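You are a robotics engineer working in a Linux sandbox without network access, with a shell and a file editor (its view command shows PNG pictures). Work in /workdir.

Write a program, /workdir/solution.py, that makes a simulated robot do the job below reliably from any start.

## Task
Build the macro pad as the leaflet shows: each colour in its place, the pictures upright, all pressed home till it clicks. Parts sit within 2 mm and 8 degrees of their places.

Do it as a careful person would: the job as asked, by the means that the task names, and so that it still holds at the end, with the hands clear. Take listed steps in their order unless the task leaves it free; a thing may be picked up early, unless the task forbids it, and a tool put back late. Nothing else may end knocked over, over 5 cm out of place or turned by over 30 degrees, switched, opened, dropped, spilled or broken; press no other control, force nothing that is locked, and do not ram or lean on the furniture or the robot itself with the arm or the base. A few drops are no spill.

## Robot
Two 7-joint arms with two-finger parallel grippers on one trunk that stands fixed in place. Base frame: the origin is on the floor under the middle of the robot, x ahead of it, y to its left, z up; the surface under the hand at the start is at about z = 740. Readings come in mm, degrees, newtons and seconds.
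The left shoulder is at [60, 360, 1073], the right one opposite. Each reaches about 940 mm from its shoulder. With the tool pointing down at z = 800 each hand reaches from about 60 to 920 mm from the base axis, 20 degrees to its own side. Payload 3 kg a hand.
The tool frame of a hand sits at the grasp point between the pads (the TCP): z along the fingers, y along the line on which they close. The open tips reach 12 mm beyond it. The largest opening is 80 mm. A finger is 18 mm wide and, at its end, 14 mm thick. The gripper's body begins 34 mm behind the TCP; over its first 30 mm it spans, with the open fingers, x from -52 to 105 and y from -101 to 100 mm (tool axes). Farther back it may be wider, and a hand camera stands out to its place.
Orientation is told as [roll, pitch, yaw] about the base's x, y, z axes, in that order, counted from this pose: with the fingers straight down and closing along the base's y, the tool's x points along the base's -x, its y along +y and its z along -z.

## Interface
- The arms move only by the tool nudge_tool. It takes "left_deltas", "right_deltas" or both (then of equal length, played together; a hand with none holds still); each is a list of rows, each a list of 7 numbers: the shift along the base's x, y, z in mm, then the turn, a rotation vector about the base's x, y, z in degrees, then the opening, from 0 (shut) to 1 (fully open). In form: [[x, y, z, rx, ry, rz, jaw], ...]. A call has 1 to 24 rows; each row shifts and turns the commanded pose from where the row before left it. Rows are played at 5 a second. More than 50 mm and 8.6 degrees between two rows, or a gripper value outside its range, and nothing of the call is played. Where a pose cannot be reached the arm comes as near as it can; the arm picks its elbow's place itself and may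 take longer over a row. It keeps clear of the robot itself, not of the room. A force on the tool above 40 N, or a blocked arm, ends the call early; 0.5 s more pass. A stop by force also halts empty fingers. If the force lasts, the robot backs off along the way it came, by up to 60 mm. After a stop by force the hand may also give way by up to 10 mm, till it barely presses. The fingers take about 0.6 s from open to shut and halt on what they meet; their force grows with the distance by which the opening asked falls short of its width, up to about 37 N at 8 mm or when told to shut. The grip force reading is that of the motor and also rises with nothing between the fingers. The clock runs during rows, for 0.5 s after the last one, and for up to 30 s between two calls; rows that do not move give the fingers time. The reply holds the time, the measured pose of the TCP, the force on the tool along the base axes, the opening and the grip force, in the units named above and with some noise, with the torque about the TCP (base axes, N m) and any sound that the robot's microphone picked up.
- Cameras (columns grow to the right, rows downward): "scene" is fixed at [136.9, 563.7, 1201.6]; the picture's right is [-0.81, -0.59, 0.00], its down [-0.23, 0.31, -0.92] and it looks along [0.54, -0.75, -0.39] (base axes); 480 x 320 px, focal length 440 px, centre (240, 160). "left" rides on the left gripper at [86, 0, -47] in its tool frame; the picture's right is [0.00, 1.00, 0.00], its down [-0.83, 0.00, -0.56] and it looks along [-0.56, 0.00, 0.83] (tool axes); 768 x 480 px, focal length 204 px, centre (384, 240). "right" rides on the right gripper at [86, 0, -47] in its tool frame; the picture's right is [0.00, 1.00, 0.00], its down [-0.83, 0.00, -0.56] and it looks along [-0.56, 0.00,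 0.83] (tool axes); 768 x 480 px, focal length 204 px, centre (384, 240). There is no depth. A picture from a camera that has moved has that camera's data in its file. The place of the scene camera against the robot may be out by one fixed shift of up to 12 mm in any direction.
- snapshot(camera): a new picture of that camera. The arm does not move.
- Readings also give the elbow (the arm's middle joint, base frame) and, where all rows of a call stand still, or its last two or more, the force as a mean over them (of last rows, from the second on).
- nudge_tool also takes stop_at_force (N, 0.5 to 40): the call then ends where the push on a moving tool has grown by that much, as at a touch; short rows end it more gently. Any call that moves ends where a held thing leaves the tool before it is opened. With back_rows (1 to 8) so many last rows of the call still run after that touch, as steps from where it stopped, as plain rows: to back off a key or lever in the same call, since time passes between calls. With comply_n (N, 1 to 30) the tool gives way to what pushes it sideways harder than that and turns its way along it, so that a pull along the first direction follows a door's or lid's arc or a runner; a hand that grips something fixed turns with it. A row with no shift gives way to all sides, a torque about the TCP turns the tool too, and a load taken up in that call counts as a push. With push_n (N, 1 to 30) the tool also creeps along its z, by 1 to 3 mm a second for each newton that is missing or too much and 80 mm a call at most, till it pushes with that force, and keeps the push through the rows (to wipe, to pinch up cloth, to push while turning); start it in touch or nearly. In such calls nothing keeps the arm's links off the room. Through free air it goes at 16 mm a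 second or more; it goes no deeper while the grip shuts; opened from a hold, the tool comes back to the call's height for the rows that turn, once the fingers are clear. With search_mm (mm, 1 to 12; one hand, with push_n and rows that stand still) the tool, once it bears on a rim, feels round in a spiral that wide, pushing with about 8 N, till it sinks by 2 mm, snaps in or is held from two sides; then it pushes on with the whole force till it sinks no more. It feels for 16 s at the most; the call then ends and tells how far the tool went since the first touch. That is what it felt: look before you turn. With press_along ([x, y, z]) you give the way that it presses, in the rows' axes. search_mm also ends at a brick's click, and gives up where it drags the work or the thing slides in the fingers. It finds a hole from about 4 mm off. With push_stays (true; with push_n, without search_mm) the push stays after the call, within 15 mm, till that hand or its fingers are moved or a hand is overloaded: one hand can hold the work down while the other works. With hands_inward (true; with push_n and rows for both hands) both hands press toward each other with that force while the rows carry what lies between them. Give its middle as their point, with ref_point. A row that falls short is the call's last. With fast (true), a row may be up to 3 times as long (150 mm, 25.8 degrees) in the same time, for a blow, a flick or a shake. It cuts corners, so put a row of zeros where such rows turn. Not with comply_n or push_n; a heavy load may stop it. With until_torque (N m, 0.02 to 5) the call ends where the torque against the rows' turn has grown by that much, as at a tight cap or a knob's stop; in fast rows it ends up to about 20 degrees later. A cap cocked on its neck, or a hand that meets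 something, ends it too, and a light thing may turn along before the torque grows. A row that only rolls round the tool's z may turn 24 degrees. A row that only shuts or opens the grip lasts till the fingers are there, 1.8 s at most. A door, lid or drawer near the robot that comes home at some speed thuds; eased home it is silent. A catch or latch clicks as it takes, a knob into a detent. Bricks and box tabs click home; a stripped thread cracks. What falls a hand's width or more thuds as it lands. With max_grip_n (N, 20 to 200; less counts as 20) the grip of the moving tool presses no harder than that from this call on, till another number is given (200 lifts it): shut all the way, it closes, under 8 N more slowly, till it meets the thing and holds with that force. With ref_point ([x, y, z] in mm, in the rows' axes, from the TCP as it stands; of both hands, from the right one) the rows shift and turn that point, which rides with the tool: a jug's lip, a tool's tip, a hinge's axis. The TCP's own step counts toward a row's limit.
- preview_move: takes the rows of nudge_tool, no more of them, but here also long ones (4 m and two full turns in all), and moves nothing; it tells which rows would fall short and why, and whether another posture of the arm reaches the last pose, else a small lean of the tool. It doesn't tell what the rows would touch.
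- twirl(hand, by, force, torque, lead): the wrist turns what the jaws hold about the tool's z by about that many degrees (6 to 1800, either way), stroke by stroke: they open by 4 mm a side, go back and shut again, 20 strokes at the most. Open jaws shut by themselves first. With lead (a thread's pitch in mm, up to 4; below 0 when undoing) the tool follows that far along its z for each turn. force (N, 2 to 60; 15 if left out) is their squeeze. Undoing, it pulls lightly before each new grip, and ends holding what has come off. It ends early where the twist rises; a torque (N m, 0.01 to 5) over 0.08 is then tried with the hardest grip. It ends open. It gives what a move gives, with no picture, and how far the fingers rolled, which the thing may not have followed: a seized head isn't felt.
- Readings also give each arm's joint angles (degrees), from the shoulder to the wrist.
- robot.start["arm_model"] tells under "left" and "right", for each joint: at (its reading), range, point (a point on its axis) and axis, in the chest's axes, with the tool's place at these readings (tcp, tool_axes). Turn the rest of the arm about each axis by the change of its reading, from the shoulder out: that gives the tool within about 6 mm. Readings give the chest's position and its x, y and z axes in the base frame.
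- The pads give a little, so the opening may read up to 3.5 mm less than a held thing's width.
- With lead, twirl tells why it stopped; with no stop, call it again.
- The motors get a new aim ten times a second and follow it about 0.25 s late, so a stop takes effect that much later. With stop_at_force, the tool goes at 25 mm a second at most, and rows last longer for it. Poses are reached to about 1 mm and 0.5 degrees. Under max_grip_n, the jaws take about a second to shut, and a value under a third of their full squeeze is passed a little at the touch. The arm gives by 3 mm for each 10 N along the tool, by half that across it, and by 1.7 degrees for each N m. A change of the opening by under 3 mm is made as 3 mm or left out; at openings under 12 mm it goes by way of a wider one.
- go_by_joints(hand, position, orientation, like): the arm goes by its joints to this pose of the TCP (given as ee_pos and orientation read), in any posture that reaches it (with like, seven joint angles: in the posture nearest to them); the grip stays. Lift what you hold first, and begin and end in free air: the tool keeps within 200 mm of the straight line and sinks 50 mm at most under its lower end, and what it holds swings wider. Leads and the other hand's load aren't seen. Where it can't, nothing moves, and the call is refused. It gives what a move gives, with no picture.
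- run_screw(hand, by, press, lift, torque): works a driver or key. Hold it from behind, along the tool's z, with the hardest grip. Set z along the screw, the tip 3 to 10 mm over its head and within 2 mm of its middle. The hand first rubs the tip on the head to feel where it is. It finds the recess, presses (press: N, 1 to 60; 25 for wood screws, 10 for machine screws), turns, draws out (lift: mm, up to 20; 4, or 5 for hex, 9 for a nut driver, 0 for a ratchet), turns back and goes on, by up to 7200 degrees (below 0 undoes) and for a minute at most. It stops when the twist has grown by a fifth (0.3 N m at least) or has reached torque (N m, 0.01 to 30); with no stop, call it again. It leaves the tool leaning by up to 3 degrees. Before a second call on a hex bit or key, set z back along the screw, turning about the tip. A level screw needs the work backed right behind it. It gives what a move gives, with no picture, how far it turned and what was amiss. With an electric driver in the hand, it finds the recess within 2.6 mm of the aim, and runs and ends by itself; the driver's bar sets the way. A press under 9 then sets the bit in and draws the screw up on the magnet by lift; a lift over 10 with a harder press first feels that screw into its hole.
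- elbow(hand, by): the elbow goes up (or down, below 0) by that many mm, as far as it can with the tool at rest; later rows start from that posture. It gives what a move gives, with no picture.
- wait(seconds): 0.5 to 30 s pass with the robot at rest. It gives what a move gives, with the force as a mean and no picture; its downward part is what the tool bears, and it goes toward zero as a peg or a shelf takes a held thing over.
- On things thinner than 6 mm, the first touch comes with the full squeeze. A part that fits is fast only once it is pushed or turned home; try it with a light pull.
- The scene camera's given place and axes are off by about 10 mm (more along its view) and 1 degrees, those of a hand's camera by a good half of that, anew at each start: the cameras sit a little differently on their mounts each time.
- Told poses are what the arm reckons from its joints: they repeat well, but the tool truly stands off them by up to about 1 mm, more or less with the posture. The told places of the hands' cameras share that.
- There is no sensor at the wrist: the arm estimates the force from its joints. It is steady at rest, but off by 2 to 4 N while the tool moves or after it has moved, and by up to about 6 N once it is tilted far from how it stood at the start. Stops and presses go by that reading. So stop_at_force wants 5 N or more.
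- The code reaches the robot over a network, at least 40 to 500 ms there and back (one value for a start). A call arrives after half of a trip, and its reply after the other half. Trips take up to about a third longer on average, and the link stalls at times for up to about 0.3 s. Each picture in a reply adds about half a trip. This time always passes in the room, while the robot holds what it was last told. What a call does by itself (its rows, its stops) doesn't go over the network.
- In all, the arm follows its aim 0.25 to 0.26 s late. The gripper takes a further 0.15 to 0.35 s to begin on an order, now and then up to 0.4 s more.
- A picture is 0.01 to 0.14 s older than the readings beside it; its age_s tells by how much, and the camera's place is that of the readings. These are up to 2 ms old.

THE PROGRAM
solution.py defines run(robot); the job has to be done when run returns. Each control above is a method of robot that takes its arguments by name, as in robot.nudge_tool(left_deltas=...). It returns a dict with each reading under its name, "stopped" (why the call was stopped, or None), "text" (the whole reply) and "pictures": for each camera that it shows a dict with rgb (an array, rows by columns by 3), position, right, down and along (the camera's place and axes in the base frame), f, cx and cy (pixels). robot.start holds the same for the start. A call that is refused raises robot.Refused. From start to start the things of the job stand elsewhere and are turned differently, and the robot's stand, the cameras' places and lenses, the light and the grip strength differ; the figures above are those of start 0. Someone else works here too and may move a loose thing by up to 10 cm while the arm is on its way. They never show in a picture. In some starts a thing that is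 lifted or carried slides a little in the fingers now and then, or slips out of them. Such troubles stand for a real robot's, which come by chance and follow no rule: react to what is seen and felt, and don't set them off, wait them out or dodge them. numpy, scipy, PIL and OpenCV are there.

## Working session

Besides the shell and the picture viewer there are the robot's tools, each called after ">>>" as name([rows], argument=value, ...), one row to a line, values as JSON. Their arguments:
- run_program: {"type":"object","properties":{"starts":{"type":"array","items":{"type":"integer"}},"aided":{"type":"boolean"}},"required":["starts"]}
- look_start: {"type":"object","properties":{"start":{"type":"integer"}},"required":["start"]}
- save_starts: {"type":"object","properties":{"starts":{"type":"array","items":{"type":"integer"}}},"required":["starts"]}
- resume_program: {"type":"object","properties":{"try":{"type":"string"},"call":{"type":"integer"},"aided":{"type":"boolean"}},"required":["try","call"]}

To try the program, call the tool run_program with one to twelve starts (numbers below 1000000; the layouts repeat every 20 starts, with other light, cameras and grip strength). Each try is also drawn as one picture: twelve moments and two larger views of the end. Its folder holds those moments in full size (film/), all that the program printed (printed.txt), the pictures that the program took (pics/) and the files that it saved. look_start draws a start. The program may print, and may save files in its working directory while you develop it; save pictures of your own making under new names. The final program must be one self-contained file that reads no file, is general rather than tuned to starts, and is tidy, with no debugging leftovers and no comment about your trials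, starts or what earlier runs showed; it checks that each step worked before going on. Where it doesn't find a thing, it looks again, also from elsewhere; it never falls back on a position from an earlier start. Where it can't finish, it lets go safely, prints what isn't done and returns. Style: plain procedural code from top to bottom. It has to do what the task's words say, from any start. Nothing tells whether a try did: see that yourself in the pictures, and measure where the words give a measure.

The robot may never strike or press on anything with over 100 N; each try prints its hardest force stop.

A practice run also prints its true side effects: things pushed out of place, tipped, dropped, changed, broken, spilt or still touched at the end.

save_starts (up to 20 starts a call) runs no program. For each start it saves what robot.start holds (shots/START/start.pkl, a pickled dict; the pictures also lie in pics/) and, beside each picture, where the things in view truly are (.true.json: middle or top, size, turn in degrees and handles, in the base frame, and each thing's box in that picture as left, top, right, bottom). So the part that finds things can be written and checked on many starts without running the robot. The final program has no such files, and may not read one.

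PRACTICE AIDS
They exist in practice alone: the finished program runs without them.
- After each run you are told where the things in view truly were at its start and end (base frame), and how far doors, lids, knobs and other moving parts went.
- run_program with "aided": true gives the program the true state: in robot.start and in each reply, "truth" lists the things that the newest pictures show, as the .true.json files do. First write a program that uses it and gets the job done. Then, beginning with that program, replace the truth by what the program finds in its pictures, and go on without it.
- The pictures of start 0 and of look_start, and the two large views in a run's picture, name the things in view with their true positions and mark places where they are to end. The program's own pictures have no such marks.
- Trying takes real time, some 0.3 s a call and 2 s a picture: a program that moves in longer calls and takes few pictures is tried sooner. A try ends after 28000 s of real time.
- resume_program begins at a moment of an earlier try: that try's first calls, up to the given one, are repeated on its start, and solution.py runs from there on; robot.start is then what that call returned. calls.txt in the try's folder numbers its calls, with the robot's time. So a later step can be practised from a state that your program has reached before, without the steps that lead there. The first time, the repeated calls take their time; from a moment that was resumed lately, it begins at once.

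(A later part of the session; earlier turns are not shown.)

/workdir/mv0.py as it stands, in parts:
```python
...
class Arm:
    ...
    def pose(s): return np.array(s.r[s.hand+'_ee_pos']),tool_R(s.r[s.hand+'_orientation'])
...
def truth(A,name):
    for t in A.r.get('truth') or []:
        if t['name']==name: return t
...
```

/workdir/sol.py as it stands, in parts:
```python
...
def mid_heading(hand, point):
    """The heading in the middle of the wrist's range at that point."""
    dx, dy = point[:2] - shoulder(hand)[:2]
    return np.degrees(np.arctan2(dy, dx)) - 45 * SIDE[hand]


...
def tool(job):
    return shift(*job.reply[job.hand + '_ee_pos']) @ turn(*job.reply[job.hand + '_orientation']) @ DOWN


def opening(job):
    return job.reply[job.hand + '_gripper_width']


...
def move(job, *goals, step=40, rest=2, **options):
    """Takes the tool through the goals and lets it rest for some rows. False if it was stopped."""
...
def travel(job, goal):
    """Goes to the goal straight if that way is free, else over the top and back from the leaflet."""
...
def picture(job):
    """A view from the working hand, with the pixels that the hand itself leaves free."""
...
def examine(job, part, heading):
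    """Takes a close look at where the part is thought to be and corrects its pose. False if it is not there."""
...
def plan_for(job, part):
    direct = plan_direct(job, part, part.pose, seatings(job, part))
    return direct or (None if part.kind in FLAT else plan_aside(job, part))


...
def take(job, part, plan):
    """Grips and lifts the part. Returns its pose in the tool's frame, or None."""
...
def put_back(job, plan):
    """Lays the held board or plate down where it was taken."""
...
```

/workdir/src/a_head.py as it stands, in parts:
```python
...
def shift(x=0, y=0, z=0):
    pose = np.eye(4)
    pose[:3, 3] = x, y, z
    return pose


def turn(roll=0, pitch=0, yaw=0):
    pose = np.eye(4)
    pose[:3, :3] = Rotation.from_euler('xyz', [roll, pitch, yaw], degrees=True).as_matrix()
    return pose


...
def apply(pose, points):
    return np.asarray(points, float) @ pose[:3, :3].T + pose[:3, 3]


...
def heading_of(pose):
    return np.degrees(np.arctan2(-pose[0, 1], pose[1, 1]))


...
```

View /tmp/a.png

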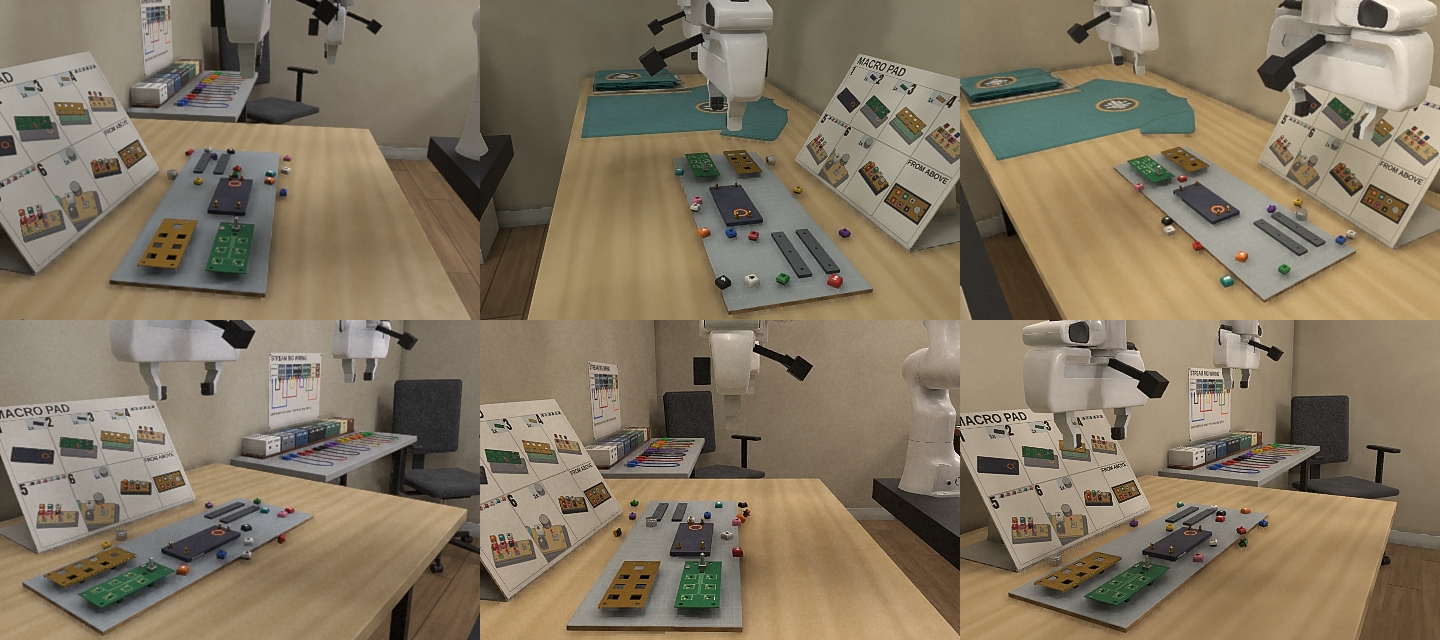

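```bash
cd /workdir && ls patch.py 2>/dev/null; cat solution.py
```

```text
import sys
sys.path.insert(0,'/workdir')
from dev import run
```

>>> run_program(starts=[42], aided=true)

```text
start 42: the program ran to its end; ended at 2179 s after 1241 calls; force stops 0; side effects: none; picture: runs/021_start42/film.png
truly, at the start (base frame, mm): circuit board middle [653.0, 115.0, 775.0], turned -90.0 degrees; switch plate middle [751.0, 115.0, 761.0], turned -90.0 degrees; volume knob middle [831.0, 133.0, 751.0], turned 94.0 degrees; red switch middle [681.0, -204.0, 757.0], turned -34.0 degrees; orange play keycap middle [601.0, -169.0, 753.0], turned 111.0 degrees; yellow switch middle [834.0, -36.0, 749.0], turned 46.0 degrees; teal camera keycap middle [598.0, 101.0, 753.0], turned -26.0 degrees; blue switch middle [645.0, -188.0, 757.0], turned 13.0 degrees; white bell keycap middle [643.0, -316.0, 753.0], turned -76.0 degrees; green switch middle [688.0, -326.0, 757.0], turned 129.0 degrees; red microphone keycap middle [764.0, -343.0, 753.0], turned -49.0 degrees; white switch middle [602.0, -83.0, 757.0], turned -36.0 degrees; pink heart keycap middle [612.0, -48.0, 753.0], turned -1.0 degrees; purple switch middle [847.0, -217.0, 749.0], turned 13.0 degrees; black flash keycap middle [601.0, -310.0, 753.0], turned 26.0 degrees; macro pad base middle [680.0, -80.0, 760.0], turned -90.0 degrees
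truly, at the end (base frame, mm): circuit board middle [680.0, -80.0, 777.0], turned -90.0 degrees; switch plate middle [680.0, -80.0, 768.0], turned -90.0 degrees; volume knob middle [831.0, 133.0, 751.0], turned 94.0 degrees; red switch middle [681.0, -204.0, 757.0], turned -34.0 degrees; orange play keycap middle [601.0, -169.0, 753.0], turned 111.0 degrees; yellow switch middle [834.0, -36.0, 749.0], turned 46.0 degrees; teal camera keycap middle [598.0, 101.0, 753.0], turned -26.0 degrees; blue switch middle [695.0, -94.0, 772.0], turned 90.0 degrees; white bell keycap middle [643.0, -316.0, 753.0], turned -76.0 degrees; green switch middle [688.0, -326.0, 757.0], turned 129.0 degrees; red microphone keycap middle [764.0, -343.0, 753.0], turned -49.0 degrees; white switch middle [602.0, -83.0, 757.0], turned -36.0 degrees; pink heart keycap middle [612.0, -48.0, 753.0], turned -1.0 degrees; purple switch middle [441.0, 72.0, 748.0], turned 37.0 degrees; black flash keycap middle [601.0, -310.0, 753.0], turned 26.0 degrees
Not done: purple switch, yellow switch, white switch, red switch, green switch, white bell keycap, black flash keycap, teal camera keycap, pink heart keycap, orange play keycap, red microphone keycap, volume knob
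```

```bash
cd /workdir; ./L 021; grep -n "calibrate\|find_base" runs/021*/log.txt | cut -c1-160
```

```text
021_start42  survey missing []@146
146 circuit boar: E L d2.3 w56.7 E+[0.1 0.2 -0.3] P14
182 switch plate: E L d3.3 w57.9 E+[-0.1 0.1 0.7] P21
222 blue switch: Et31 R(0,31) d2.6 w14.4 HELD[0.5 0.6 -0.3]t4 E+[-0.2 -0.2 1.3] P10
257 purple switc: E R(0,12) ASIDE12 w14.4 STOP@269!!stopped in row 24 : the held thing left the tool; the commanded pose is now th [-1.5  survey missing ['purple switch']@440 survey missing ['purple switch']@603 survey missing ['purple switch']@754 survey missing ['purple switch']@921 survey missing ['purple switch']@1082 survey missing ['purple switch']@1239 END cpu 400 real 1256@1241
1:   4    11 find_base True right [666.7 -81.6 760. ] h-89.0 t0 | err [-13.3  -1.6   0. ] yaw -90.0 tilt 0
3:  24    41 calibrate True right mount [ 3.  -0.3 20.9] grey [123.4 123.2 119.3] [680.2 -79.4 760. ] h-90.0 t0 | err [0.2 0.6 0. ] yaw -90.0 tilt 0
5:  46    80 calibrate True left mount [-4.4 -0.9 -4.1] grey [120.6 119.7 114.4] [679.9 -79.6 760. ] h-89.8 t0 | err [-0.1  0.4  0. ] yaw -90.0 tilt 0
```

```bash
cd /workdir && V=2 ./L 021 257 445 | grep -v "^[0-9]* \." | cut -c1-170 | head -60
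```

```text
021_start42 
257 press True Fmax 10.4
257 install ==== purple switch (cpu 78, pics 87)
262 examine True purple switch [847.4 -216.7 749.] h103.1 t0 on_place False off | err [0.4 0.3 -0.] yaw 13.0 tilt 0
262 handle purple switch right rpy[0. 12. 193.] at[845.8 -217.1 758.3] jaw25 cost-1.7 ASIDE pitch12
266 set_jaw 14.4
268 take True w14.4
269 STOP stopped in row 24 : the held thing left the tool; the commanded pose is now th [-1.5 0.6 -0.8] [557.7 -18.3 832.4]
269 survey start
303 recognise at [882. 301. 753.] None
307 recognise at [858. 300. 753.] None
311 recognise at [750. 152. 753.] None
315 recognise at [654. 152. 753.] None
319 recognise at [750. 92. 753.] None
323 recognise at [652. 92. 753.] None
330 recognise at [919. -265. 753.] None
334 recognise at [593. -340. 753.] None
338 recognise at [925. -287. 753.] None
342 recognise at [558. -18. 765.] None
346 recognise at [719. -156. 753.] None
350 recognise at [723. -322. 753.] None
357 recognise at [828. 114. 753.] volume knob m476 [831.3 132.2 750.7] h7.7 t85 | err [0.3 -0.8 -0.3] yaw 94.0 tilt 85
361 recognise at [774. 150. 753.] None
365 recognise at [832. 152. 753.] volume knob m446 [831.3 132.3 750.8] h6.6 t85 | err [0.3 -0.7 -0.2] yaw 94.0 tilt 85
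372 recognise at [773. -324. 753.] red microphone keycap m789 [763.7 -342.5 753.1] h-48.6 t0 | err [-0.3 0.5 0.1] yaw -49.0 tilt 0
376 recognise at [715. 0. 753.] None
383 recognise at [772. 92. 753.] None
390 recognise at [647. -160. 753.] None
397 recognise at [606. 208. 753.] None
401 recognise at [665. -19. 775.] None
405 recognise at [695. -19. 775.] None
409 recognise at [665. -49. 775.] None
413 recognise at [695. -49. 775.] None
420 recognise at [665. -79. 775.] None
424 recognise at [695. -79. 775.] None
428 recognise at [665. -109. 775.] None
432 recognise at [695. -109. 775.] None
436 recognise at [665. -139. 775.] None
440 recognise at [695. -139. 775.] None
440 survey missing ['purple switch']
440 survey start
```

```bash
cd /workdir && echo /workdir/runs/021_start42/state_257.pkl > resume.txt && cat > patch.py <<'E'
def exp(job):
    part=job.parts[3]; plan=plan_for(job,part); sol.use(job,plan.hand); sol.examine(job,part,heading_of(plan.pick)); plan=plan_for(job,part)
    held=sol.take(job,part,plan)
    def rep(tag):
        job.robot.snapshot(camera=job.hand); t=S.truth[part.name]
        log(tag,'inhand',apply(inv(sol.tool(job)),t['centre']),'tilt',t['tilt'],'w',opening(job),'F',job.reply[job.hand+'_finger_force'],sol.tool(job)[:3,3])
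    rep('lifted')
    sol.move(job,shift(z=35)@sol.tool(job)); rep('up')
    for i in range(4):
        sol.move(job,rest=15); rep('still')
    for i in range(8):
        sol.move(job,shift(x=-45,y=20)@sol.tool(job),step=20); rep('shift')
        if job.load is None: return
    for i in range(6):
        sol.move(job,sol.tool(job)@turn(yaw=30)); rep('turn')
        if job.load is None: return
    for i in range(8):
        sol.move(job,shift(y=150*(-1)**(i+1))@sol.tool(job)); rep('fast')
        if job.load is None: return
sol.run=lambda robot:exp(job)
E
```

```text
(no output)
```

>>> resume_program(try="021_start42", call=257, aided=true)

```text
start 42: the program ran to its end; ended at 455 s after 0 calls; force stops 0; side effects: none; picture: runs/022_start42/film.png
truly, at the start (base frame, mm): circuit board middle [653.0, 115.0, 775.0], turned -90.0 degrees; switch plate middle [751.0, 115.0, 761.0], turned -90.0 degrees; volume knob middle [831.0, 133.0, 751.0], turned 94.0 degrees; red switch middle [681.0, -204.0, 757.0], turned -34.0 degrees; orange play keycap middle [601.0, -169.0, 753.0], turned 111.0 degrees; yellow switch middle [834.0, -36.0, 749.0], turned 46.0 degrees; teal camera keycap middle [598.0, 101.0, 753.0], turned -26.0 degrees; blue switch middle [645.0, -188.0, 757.0], turned 13.0 degrees; white bell keycap middle [643.0, -316.0, 753.0], turned -76.0 degrees; green switch middle [688.0, -326.0, 757.0], turned 129.0 degrees; red microphone keycap middle [764.0, -343.0, 753.0], turned -49.0 degrees; white switch middle [602.0, -83.0, 757.0], turned -36.0 degrees; pink heart keycap middle [612.0, -48.0, 753.0], turned -1.0 degrees; purple switch middle [847.0, -217.0, 749.0], turned 13.0 degrees; black flash keycap middle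 [601.0, -310.0, 753.0], turned 26.0 degrees; macro pad base middle [680.0, -80.0, 760.0], turned -90.0 degrees
truly, at the end (base frame, mm): circuit board middle [680.0, -80.0, 777.0], turned -90.0 degrees; switch plate middle [680.0, -80.0, 768.0], turned -90.0 degrees; volume knob middle [831.0, 133.0, 751.0], turned 94.0 degrees; red switch middle [681.0, -204.0, 757.0], turned -34.0 degrees; orange play keycap middle [601.0, -169.0, 753.0], turned 111.0 degrees; yellow switch middle [834.0, -36.0, 749.0], turned 46.0 degrees; teal camera keycap middle [598.0, 101.0, 753.0], turned -26.0 degrees; blue switch middle [695.0, -94.0, 772.0], turned 90.0 degrees; white bell keycap middle [643.0, -316.0, 753.0], turned -76.0 degrees; green switch middle [688.0, -326.0, 757.0], turned 129.0 degrees; red microphone keycap middle [764.0, -343.0, 753.0], turned -49.0 degrees; white switch middle [602.0, -83.0, 757.0], turned -36.0 degrees; pink heart keycap middle [612.0, -48.0, 753.0], turned -1.0 degrees; purple switch middle [847.0, -217.0, 749.0], turned 13.0 degrees; black flash keycap middle [601.0, -310.0, 753.0], turned 26.0 degrees; macro pad base middle [680.0, -80.0, 760.0], turned -90.0 degrees
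Traceback (most recent call last):
  File "/workdir/dev.py", line 108, in run
    try: sol.run(robot)
         ~~~~~~~^^^^^^^
  File "<string>", line 20, in <lambda>
NameError: name 'job' is not defined
```

```bash
cd /workdir && V=2 ./L 022 | cut -c1-150
```

```text
022_start42 
257 Traceback (most recent call last):
  File "/workdir/dev.py", line 108, in run
    try: sol.run(robot)
         ~~~~~~~^^^^^^^
  File "<string>", line 20, in <lambda>
NameError: name 'job' is not defined

257 END cpu 4 real 174
```

```bash
cd /workdir && sed -i 's/exp(job)$/exp(S.job)/; s/^def exp(S.job)/def exp(job)/' patch.py && tail -1 patch.py && head -1 patch.py
```

```text
sol.run=lambda robot:exp(S.job)
def exp(job):
```

>>> resume_program(try="021_start42", call=257, aided=true)

```text
start 42: the program ran to its end; ended at 521 s after 41 calls; force stops 0; side effects: none; picture: runs/023_start42/film.png
truly, at the start (base frame, mm): circuit board middle [653.0, 115.0, 775.0], turned -90.0 degrees; switch plate middle [751.0, 115.0, 761.0], turned -90.0 degrees; volume knob middle [831.0, 133.0, 751.0], turned 94.0 degrees; red switch middle [681.0, -204.0, 757.0], turned -34.0 degrees; orange play keycap middle [601.0, -169.0, 753.0], turned 111.0 degrees; yellow switch middle [834.0, -36.0, 749.0], turned 46.0 degrees; teal camera keycap middle [598.0, 101.0, 753.0], turned -26.0 degrees; blue switch middle [645.0, -188.0, 757.0], turned 13.0 degrees; white bell keycap middle [643.0, -316.0, 753.0], turned -76.0 degrees; green switch middle [688.0, -326.0, 757.0], turned 129.0 degrees; red microphone keycap middle [764.0, -343.0, 753.0], turned -49.0 degrees; white switch middle [602.0, -83.0, 757.0], turned -36.0 degrees; pink heart keycap middle [612.0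, -48.0, 753.0], turned -1.0 degrees; purple switch middle [847.0, -217.0, 749.0], turned 13.0 degrees; black flash keycap middle [601.0, -310.0, 753.0], turned 26.0 degrees; macro pad base middle [680.0, -80.0, 760.0], turned -90.0 degrees
truly, at the end (base frame, mm): circuit board middle [680.0, -80.0, 777.0], turned -90.0 degrees; switch plate middle [680.0, -80.0, 768.0], turned -90.0 degrees; volume knob middle [831.0, 133.0, 751.0], turned 94.0 degrees; red switch middle [681.0, -204.0, 757.0], turned -34.0 degrees; orange play keycap middle [601.0, -169.0, 753.0], turned 111.0 degrees; yellow switch middle [834.0, -36.0, 749.0], turned 46.0 degrees; teal camera keycap middle [598.0, 101.0, 753.0], turned -26.0 degrees; blue switch middle [695.0, -94.0, 772.0], turned 90.0 degrees; white bell keycap middle [643.0, -316.0, 753.0], turned -76.0 degrees; green switch middle [688.0, -326.0, 757.0], turned 129.0 degrees; red microphone keycap middle [764.0, -343.0, 753.0], turned -49.0 degrees; white switch middle [602.0, -83.0, 757.0], turned -36.0 degrees; pink heart keycap middle [612.0, -48.0, 753.0], turned -1.0 degrees; purple switch middle [546.0, 26.0, 748.0], turned 170.0 degrees; black flash keycap middle [601.0, -310.0, 753.0], turned 26.0 degrees; macro pad base middle [680.0, -80.0, 760.0], turned -90.0 degrees
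```

```bash
cd /workdir && V=2 ./L 023 | cut -c1-150
```

```text
023_start42 
262 examine True purple switch [847.4 -216.5 749.] h103.0 t0 on_place False off | err [0.4 0.5 -0.] yaw 13.0 tilt 0
267 set_jaw 14.4
269 take True w14.4
270 lifted inhand [1. -0.2 9.1] tilt 1 w 14.4 F 36.4 [846.1 -217. 798.1]
272 up inhand [0.6 -0.3 9.7] tilt 1 w 14.4 F 35.8 [845.6 -217.1 833.6]
274 still inhand [0.7 -0.2 9.3] tilt 1 w 14.4 F 35.7 [845.7 -217.1 833.2]
276 still inhand [0.7 -0.2 9.3] tilt 1 w 14.4 F 36.2 [845.7 -217.1 833.2]
278 still inhand [0.7 -0.2 9.3] tilt 1 w 14.4 F 36.1 [845.7 -217.1 833.2]
280 still inhand [0.7 -0.2 9.3] tilt 1 w 14.4 F 35.9 [845.7 -217.1 833.2]
282 shift inhand [0.7 -0.7 8.9] tilt 1 w 14.4 F 35.8 [800.7 -196.6 832.9]
284 shift inhand [0.4 -0.6 9.1] tilt 1 w 14.4 F 35.9 [755.4 -176.8 833.]
286 shift inhand [0.6 -0.5 9.4] tilt 1 w 14.4 F 35.9 [710.6 -156.9 833.3]
288 shift inhand [0.7 -0.5 9.8] tilt 1 w 14.4 F 35.6 [665.6 -136.9 833.7]
290 shift inhand [0.9 -0.8 9.2] tilt 1 w 14.4 F 36.2 [620.8 -116.4 833.2]
292 shift inhand [0.2 -0.9 9.] tilt 1 w 14.4 F 35.9 [576.2 -96.5 832.8]
294 shift inhand [0.9 -0.1 9.5] tilt 1 w 14.4 F 36.1 [530.9 -76.1 833.5]
296 shift inhand [0.4 -0. 9.3] tilt 1 w 14.4 F 36.2 [485.5 -56.3 833.2]
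297 STOP stopped in row 7 ( the held thing left the tool; the commanded pose is now the [-0.7 -1.6 -0.5] [485.8 -56.2 833.2]
298 turn inhand [-13.9 88.7 98.4] tilt 22 w 0.0 F 27.7 [485.8 -56.2 833.2]
298 END cpu 6 real 42
```

```bash
cd /workdir && cat > patch.py <<'E'
def exp(job):
    part=job.parts[3]; plan=plan_for(job,part); sol.use(job,plan.hand); sol.examine(job,part,heading_of(plan.pick)); plan=plan_for(job,part)
    held=sol.take(job,part,plan)
    def rep(tag):
        job.robot.snapshot(camera=job.hand); t=S.truth[part.name]
        log(tag,'inhand',apply(inv(sol.tool(job)),t['centre']),'t',t['tilt'],'w',opening(job),sol.tool(job)[:3,3].round())
    sol.move(job,shift(z=35)@sol.tool(job)); rep('up')
    for i in range(6):
        sol.move(job,sol.tool(job)@turn(yaw=40*(-1)**i)); rep('turn')
        if job.load is None: return
    for i in range(14):
        sol.move(job,shift(x=-100*(-1)**i)@sol.tool(job)); rep('shift')
        if job.load is None: return
sol.run=lambda robot:exp(S.job)
E
```

```text
(no output)
```

>>> resume_program(try="021_start42", call=257, aided=true)

```text
start 42: the program ran to its end; ended at 484 s after 15 calls; force stops 0; side effects: none; picture: runs/024_start42/film.png
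truly, at the start (base frame, mm): circuit board middle [653.0, 115.0, 775.0], turned -90.0 degrees; switch plate middle [751.0, 115.0, 761.0], turned -90.0 degrees; volume knob middle [831.0, 133.0, 751.0], turned 94.0 degrees; red switch middle [681.0, -204.0, 757.0], turned -34.0 degrees; orange play keycap middle [601.0, -169.0, 753.0], turned 111.0 degrees; yellow switch middle [834.0, -36.0, 749.0], turned 46.0 degrees; teal camera keycap middle [598.0, 101.0, 753.0], turned -26.0 degrees; blue switch middle [645.0, -188.0, 757.0], turned 13.0 degrees; white bell keycap middle [643.0, -316.0, 753.0], turned -76.0 degrees; green switch middle [688.0, -326.0, 757.0], turned 129.0 degrees; red microphone keycap middle [764.0, -343.0, 753.0], turned -49.0 degrees; white switch middle [602.0, -83.0, 757.0], turned -36.0 degrees; pink heart keycap middle [612.0, -48.0, 753.0], turned -1.0 degrees; purple switch middle [847.0, -217.0, 749.0], turned 13.0 degrees; black flash keycap middle [601.0, -310.0, 753.0], turned 26.0 degrees; macro pad base middle [680.0, -80.0, 760.0], turned -90.0 degrees
truly, at the end (base frame, mm): circuit board middle [680.0, -80.0, 777.0], turned -90.0 degrees; switch plate middle [680.0, -80.0, 768.0], turned -90.0 degrees; volume knob middle [831.0, 133.0, 751.0], turned 94.0 degrees; red switch middle [681.0, -204.0, 757.0], turned -34.0 degrees; orange play keycap middle [601.0, -169.0, 753.0], turned 111.0 degrees; yellow switch middle [830.0, -29.0, 748.0], turned 41.0 degrees; teal camera keycap middle [598.0, 101.0, 753.0], turned -26.0 degrees; blue switch middle [695.0, -94.0, 772.0], turned 90.0 degrees; white bell keycap middle [643.0, -316.0, 753.0], turned -76.0 degrees; green switch middle [688.0, -326.0, 757.0], turned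 129.0 degrees; red microphone keycap middle [764.0, -343.0, 753.0], turned -49.0 degrees; white switch middle [602.0, -83.0, 757.0], turned -36.0 degrees; pink heart keycap middle [612.0, -48.0, 753.0], turned -1.0 degrees; purple switch middle [848.0, -51.0, 748.0], turned -170.0 degrees; black flash keycap middle [601.0, -310.0, 753.0], turned 26.0 degrees; grey project board middle [705.0, -80.0, 751.0], turned -90.0 degrees
```

```bash
cd /workdir && V=2 ./L 024 | cut -c1-150
```

```text
024_start42 
262 examine True purple switch [847.2 -216.7 749.2] h103.4 t0 on_place False off | err [0.2 0.3 0.2] yaw 13.0 tilt 0
266 set_jaw 14.4
268 take True w14.4
270 up inhand [-1.5 0.7 8.3] t 2 w 14.4 [847. -216. 833.]
271 STOP stopped in row 9 ( the held thing left the tool; the commanded pose is now the [0.4 -1.6 -2.1] [846.2 -216.4 833.2]
272 turn inhand [-87.6 -135.4 91.] t 85 w 0.0 [846. -216. 833.]
272 END cpu 5 real 17
```

```bash
cd /workdir && cat > patch.py <<'E'
def exp(job):
    part=job.parts[3]; plan=plan_for(job,part); sol.use(job,plan.hand); sol.examine(job,part,heading_of(plan.pick)); plan=plan_for(job,part)
    held=sol.take(job,part,plan)
    def rep(tag):
        v=sol.picture(job); t=S.truth[part.name]
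        log(tag,'inhand',apply(inv(sol.tool(job)),t['centre']),'t',t['tilt'],t['yaw'],'w',opening(job),job.reply['right_orientation'])
    rep('up')
    for a,n,m in ((1,10,3),(3,7,3),(-5,6,3),(8,4,3)):
      for i in range(m):
        ax=sol.tool(job)[:3,2]*a
        job.reply=job.robot.nudge_tool(right_deltas=[[0,0,0,*ax.tolist(),0]]*n+[[0]*7]*2); rep(f'turn{a}')
        if opening(job)<2: return
sol.run=lambda robot:exp(S.job)
E
```

```text
(no output)
```

>>> resume_program(try="021_start42", call=257, aided=true)

```text
start 42: the program ran to its end; ended at 513 s after 36 calls; force stops 0; side effects: macro switch5 is still touched; picture: runs/025_start42/film.png
truly, at the start (base frame, mm): circuit board middle [653.0, 115.0, 775.0], turned -90.0 degrees; switch plate middle [751.0, 115.0, 761.0], turned -90.0 degrees; volume knob middle [831.0, 133.0, 751.0], turned 94.0 degrees; red switch middle [681.0, -204.0, 757.0], turned -34.0 degrees; orange play keycap middle [601.0, -169.0, 753.0], turned 111.0 degrees; yellow switch middle [834.0, -36.0, 749.0], turned 46.0 degrees; teal camera keycap middle [598.0, 101.0, 753.0], turned -26.0 degrees; blue switch middle [645.0, -188.0, 757.0], turned 13.0 degrees; white bell keycap middle [643.0, -316.0, 753.0], turned -76.0 degrees; green switch middle [688.0, -326.0, 757.0], turned 129.0 degrees; red microphone keycap middle [764.0, -343.0, 753.0], turned -49.0 degrees; white switch middle [602.0, -83.0, 757.0], turned -36.0 degrees; pink heart keycap middle [612.0, -48.0, 753.0], turned -1.0 degrees; purple switch middle [847.0, -217.0, 749.0], turned 13.0 degrees; black flash keycap middle [601.0, -310.0, 753.0], turned 26.0 degrees; macro pad base middle [680.0, -80.0, 760.0], turned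 -90.0 degrees
truly, at the end (base frame, mm): circuit board middle [680.0, -80.0, 777.0], turned -90.0 degrees; switch plate middle [680.0, -80.0, 768.0], turned -90.0 degrees; volume knob middle [831.0, 133.0, 751.0], turned 94.0 degrees; red switch middle [681.0, -204.0, 757.0], turned -34.0 degrees; orange play keycap middle [601.0, -169.0, 753.0], turned 111.0 degrees; yellow switch middle [834.0, -36.0, 749.0], turned 46.0 degrees; teal camera keycap middle [598.0, 101.0, 753.0], turned -26.0 degrees; blue switch middle [695.0, -94.0, 772.0], turned 90.0 degrees; white bell keycap middle [643.0, -316.0, 753.0], turned -76.0 degrees; green switch middle [688.0, -326.0, 757.0], turned 129.0 degrees; red microphone keycap middle [764.0, -343.0, 753.0], turned -49.0 degrees; white switch middle [602.0, -83.0, 757.0], turned -36.0 degrees; pink heart keycap middle [612.0, -48.0, 753.0], turned -1.0 degrees; purple switch middle [847.0, -216.0, 789.0], turned -83.0 degrees; black flash keycap middle [601.0, -310.0, 753.0], turned 26.0 degrees; grey project board middle [705.0, -80.0, 751.0], turned -90.0 degrees
```

```bash
cd /workdir && V=2 ./L 025 | cut -c1-150
```

```text
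025_start42 
262 examine True purple switch [847.4 -216.8 748.8] h103.5 t0 on_place False off | err [0.4 0.2 -0.2] yaw 13.0 tilt 0
266 set_jaw 14.4
268 take True w14.4
269 up inhand [-1. 0.7 9.2] t 1 13.0 w 14.4 [0.3, 11.9, -166.4]
271 turn1 inhand [-1.1 0.4 9.2] t 1 4.0 w 14.4 [-2.0, 12.1, -176.6]
273 turn1 inhand [-0.8 -0. 9.5] t 3 -6.0 w 14.4 [-4.2, 11.5, 173.2]
275 turn1 inhand [-0.8 0.3 9.2] t 6 -16.0 w 14.4 [-6.2, 10.5, 162.9]
277 turn3 inhand [-1.2 0.2 9.5] t 9 -36.0 w 14.4 [-9.3, 7.9, 142.2]
279 turn3 inhand [-0.4 0.8 9.1] t 13 -57.0 w 14.4 [-11.4, 3.9, 121.3]
281 turn3 inhand [-0.4 0.3 9.9] t 17 -77.0 w 14.4 [-12.1, -0.5, 100.9]
283 turn-5 inhand [-0.6 0.8 9.2] t 12 -48.0 w 14.4 [-10.7, 5.5, 129.9]
285 turn-5 inhand [-0.7 0.1 9.1] t 6 -19.0 w 14.4 [-6.6, 10.1, 159.7]
287 turn-5 inhand [-0.7 -0.1 8.9] t 0 10.0 w 14.4 [-0.7, 12.0, -169.7]
289 turn8 inhand [-1. -0. 9.3] t 6 -21.0 w 14.4 [-6.8, 9.9, 157.9]
291 turn8 inhand [-0. 0.1 9.1] t 12 -51.0 w 14.4 [-11.1, 4.7, 126.4]
293 turn8 inhand [-0.7 0.5 9.1] t 17 -83.0 w 14.4 [-11.8, -1.6, 95.0]
293 END cpu 5 real 33
```

```bash
cd /workdir && cat > patch.py <<'E'
def exp(job):
  parts=[p for p in job.parts[3:14] if p.pose is not None and p.pose[0,3]<800]
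  for n,part in enumerate(parts):
    N=20 if n%2==0 else 200
    plan=plan_for(job,part)
    if not plan: continue
    sol.use(job,plan.hand)
    if not sol.examine(job,part,heading_of(plan.pick)): continue
    plan=plan_for(job,part)
    if not plan or plan.hand!=job.hand: continue
    sol.move(job,max_grip_n=N)
    held=sol.take(job,part,plan)
    if job.load is None: continue
    log('EXP',part.name,N,pl(plan),'w',opening(job),job.reply[job.hand+'_finger_force'])
    last=None
    for i in range(10):
        sol.travel(job,shift(450,SIDE[job.hand]*(150*(i%2)-20),CRUISE)@turn(yaw=mid_heading(job.hand,np.array([450,0]))+40*(i%2))@DOWN)
        job.robot.snapshot(camera=job.hand); t=S.truth[part.name]; at=apply(inv(sol.tool(job)),t['centre'])
        if job.load is None: log('EXP   drop',i,at.round(),'dist',norm(at[:2]).round()); break
        if last is not None and (norm(at-last)>1.7 or abs(t['tilt']-lt)>3): log('EXP   slide',i,at-last,t['tilt'],opening(job))
        last,lt=at,t['tilt']
    if job.load is not None: sol.put_back(job,plan)
sol.run=lambda robot:exp(S.job)
E
```

```text
(no output)
```

>>> resume_program(try="021_start42", call=257, aided=true)

```text
start 42: the program ran to its end; ended at 962 s after 313 calls; force stops 0; side effects: none; picture: runs/026_start42/film.png
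truly, at the start (base frame, mm): circuit board middle [653.0, 115.0, 775.0], turned -90.0 degrees; switch plate middle [751.0, 115.0, 761.0], turned -90.0 degrees; volume knob middle [831.0, 133.0, 751.0], turned 94.0 degrees; red switch middle [681.0, -204.0, 757.0], turned -34.0 degrees; orange play keycap middle [601.0, -169.0, 753.0], turned 111.0 degrees; yellow switch middle [834.0, -36.0, 749.0], turned 46.0 degrees; teal camera keycap middle [598.0, 101.0, 753.0], turned -26.0 degrees; blue switch middle [645.0, -188.0, 757.0], turned 13.0 degrees; white bell keycap middle [643.0, -316.0, 753.0], turned -76.0 degrees; green switch middle [688.0, -326.0, 757.0], turned 129.0 degrees; red microphone keycap middle [764.0, -343.0, 753.0], turned -49.0 degrees; white switch middle [602.0, -83.0, 757.0], turned -36.0 degrees; pink heart keycap middle [612.0, -48.0, 753.0], turned -1.0 degrees; purple switch middle [847.0, -217.0, 749.0], turned 13.0 degrees; black flash keycap middle [601.0, -310.0, 753.0], turned 26.0 degrees; macro pad base middle [680.0, -80.0, 760.0], turned -90.0 degrees
truly, at the end (base frame, mm): circuit board middle [680.0, -80.0, 777.0], turned -90.0 degrees; switch plate middle [680.0, -80.0, 768.0], turned -90.0 degrees; volume knob middle [831.0, 133.0, 751.0], turned 94.0 degrees; red switch middle [491.0, -84.0, 748.0], turned 93.0 degrees; orange play keycap middle [601.0, -169.0, 753.0], turned 111.0 degrees; yellow switch middle [834.0, -36.0, 749.0], turned 46.0 degrees; teal camera keycap middle [599.0, 102.0, 753.0], turned -27.0 degrees; blue switch middle [695.0, -94.0, 772.0], turned 90.0 degrees; white bell keycap middle [644.0, -315.0, 753.0], turned -77.0 degrees; green switch middle [487.0, -68.0, 748.0], turned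 50.0 degrees; red microphone keycap middle [765.0, -343.0, 753.0], turned -49.0 degrees; white switch middle [602.0, -81.0, 757.0], turned -37.0 degrees; pink heart keycap middle [613.0, -48.0, 753.0], turned -1.0 degrees; purple switch middle [847.0, -217.0, 749.0], turned 13.0 degrees; black flash keycap middle [602.0, -309.0, 753.0], turned 25.0 degrees; grey project board middle [705.0, -80.0, 751.0], turned -90.0 degrees
```

```bash
cd /workdir && V=2 ./L 026 | grep "EXP\|STOP\|END\|Error"| cut -c1-150
```

```text
268 EXP white switch 20 right rpy[0. 0. 53.] at[602.1 -82.6 767.8] jaw25 cost-2.2 DIRECT spin180 d2.6 s0 w 14.7 17.5
304 EXP red switch 200 right rpy[-0. -0. 56.] at[681.3 -203.5 767.6] jaw25 cost-2.2 DIRECT spin180 d2.6 s0 w 14.4 36.2
312 EXP slide 3 [-0.1 0.8 1.8] 1 14.4
325 STOP stopped in row 6 ( the held thing left the tool; the commanded pose is now the [-0.4 0.4 -1.7] [527.2 -154.8 832.2]
336 EXP green switch 20 right rpy[0. 0. 129.] at[688.3 -325.2 767.9] jaw25 cost-2.2 DIRECT spin180 d2.6 s0 w 14.7 17.3
353 STOP stopped in row 6 ( the held thing left the tool; the commanded pose is now the [-0.7 0.7 -1.3] [449. 19.2 831.6]
354 EXP drop 8 [85. -41. 84.] dist 94.0
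365 EXP white bell keycap 200 right rpy[0. 0. 14.] at[643.3 -315.6 761.5] jaw28 cost-1.4 DIRECT spin90 d1.5 s0 w 17.4 36.0
401 EXP black flash keycap 20 right rpy[0. 0. 115.] at[601.2 -309.3 761.3] jaw28 cost-0.2 DIRECT spin90 d1.5 s0 w 17.4 17.8
437 EXP teal camera keycap 200 right rpy[-0. 0. 64.] at[598.1 101.9 761.4] jaw28 cost-0.8 DIRECT spin90 d1.5 s0 w 17.7 35.6
451 EXP slide 6 [0.4 0.1 0.8] 7 17.4
459 STOP stopped in row 17 : touch; the [-1. -0.3 0.7] [598.8 101.9 761.6]
473 EXP pink heart keycap 20 right rpy[0. -0. 89.] at[612. -47.3 761.8] jaw28 cost-0.5 DIRECT spin90 d1.5 s0 w 17.4 17.9
509 EXP orange play keycap 200 right rpy[0. 0. 21.] at[601. -168.6 761.5] jaw28 cost0.3 DIRECT spin270 d1.5 s0 w 17.1 35.9
545 EXP red microphone keycap 20 right rpy[0. 0. 41.] at[764.5 -342.3 761.7] jaw28 cost-1.0 DIRECT spin90 d1.5 s0 w 17.4 17.9
570 END cpu 17 real 360
```

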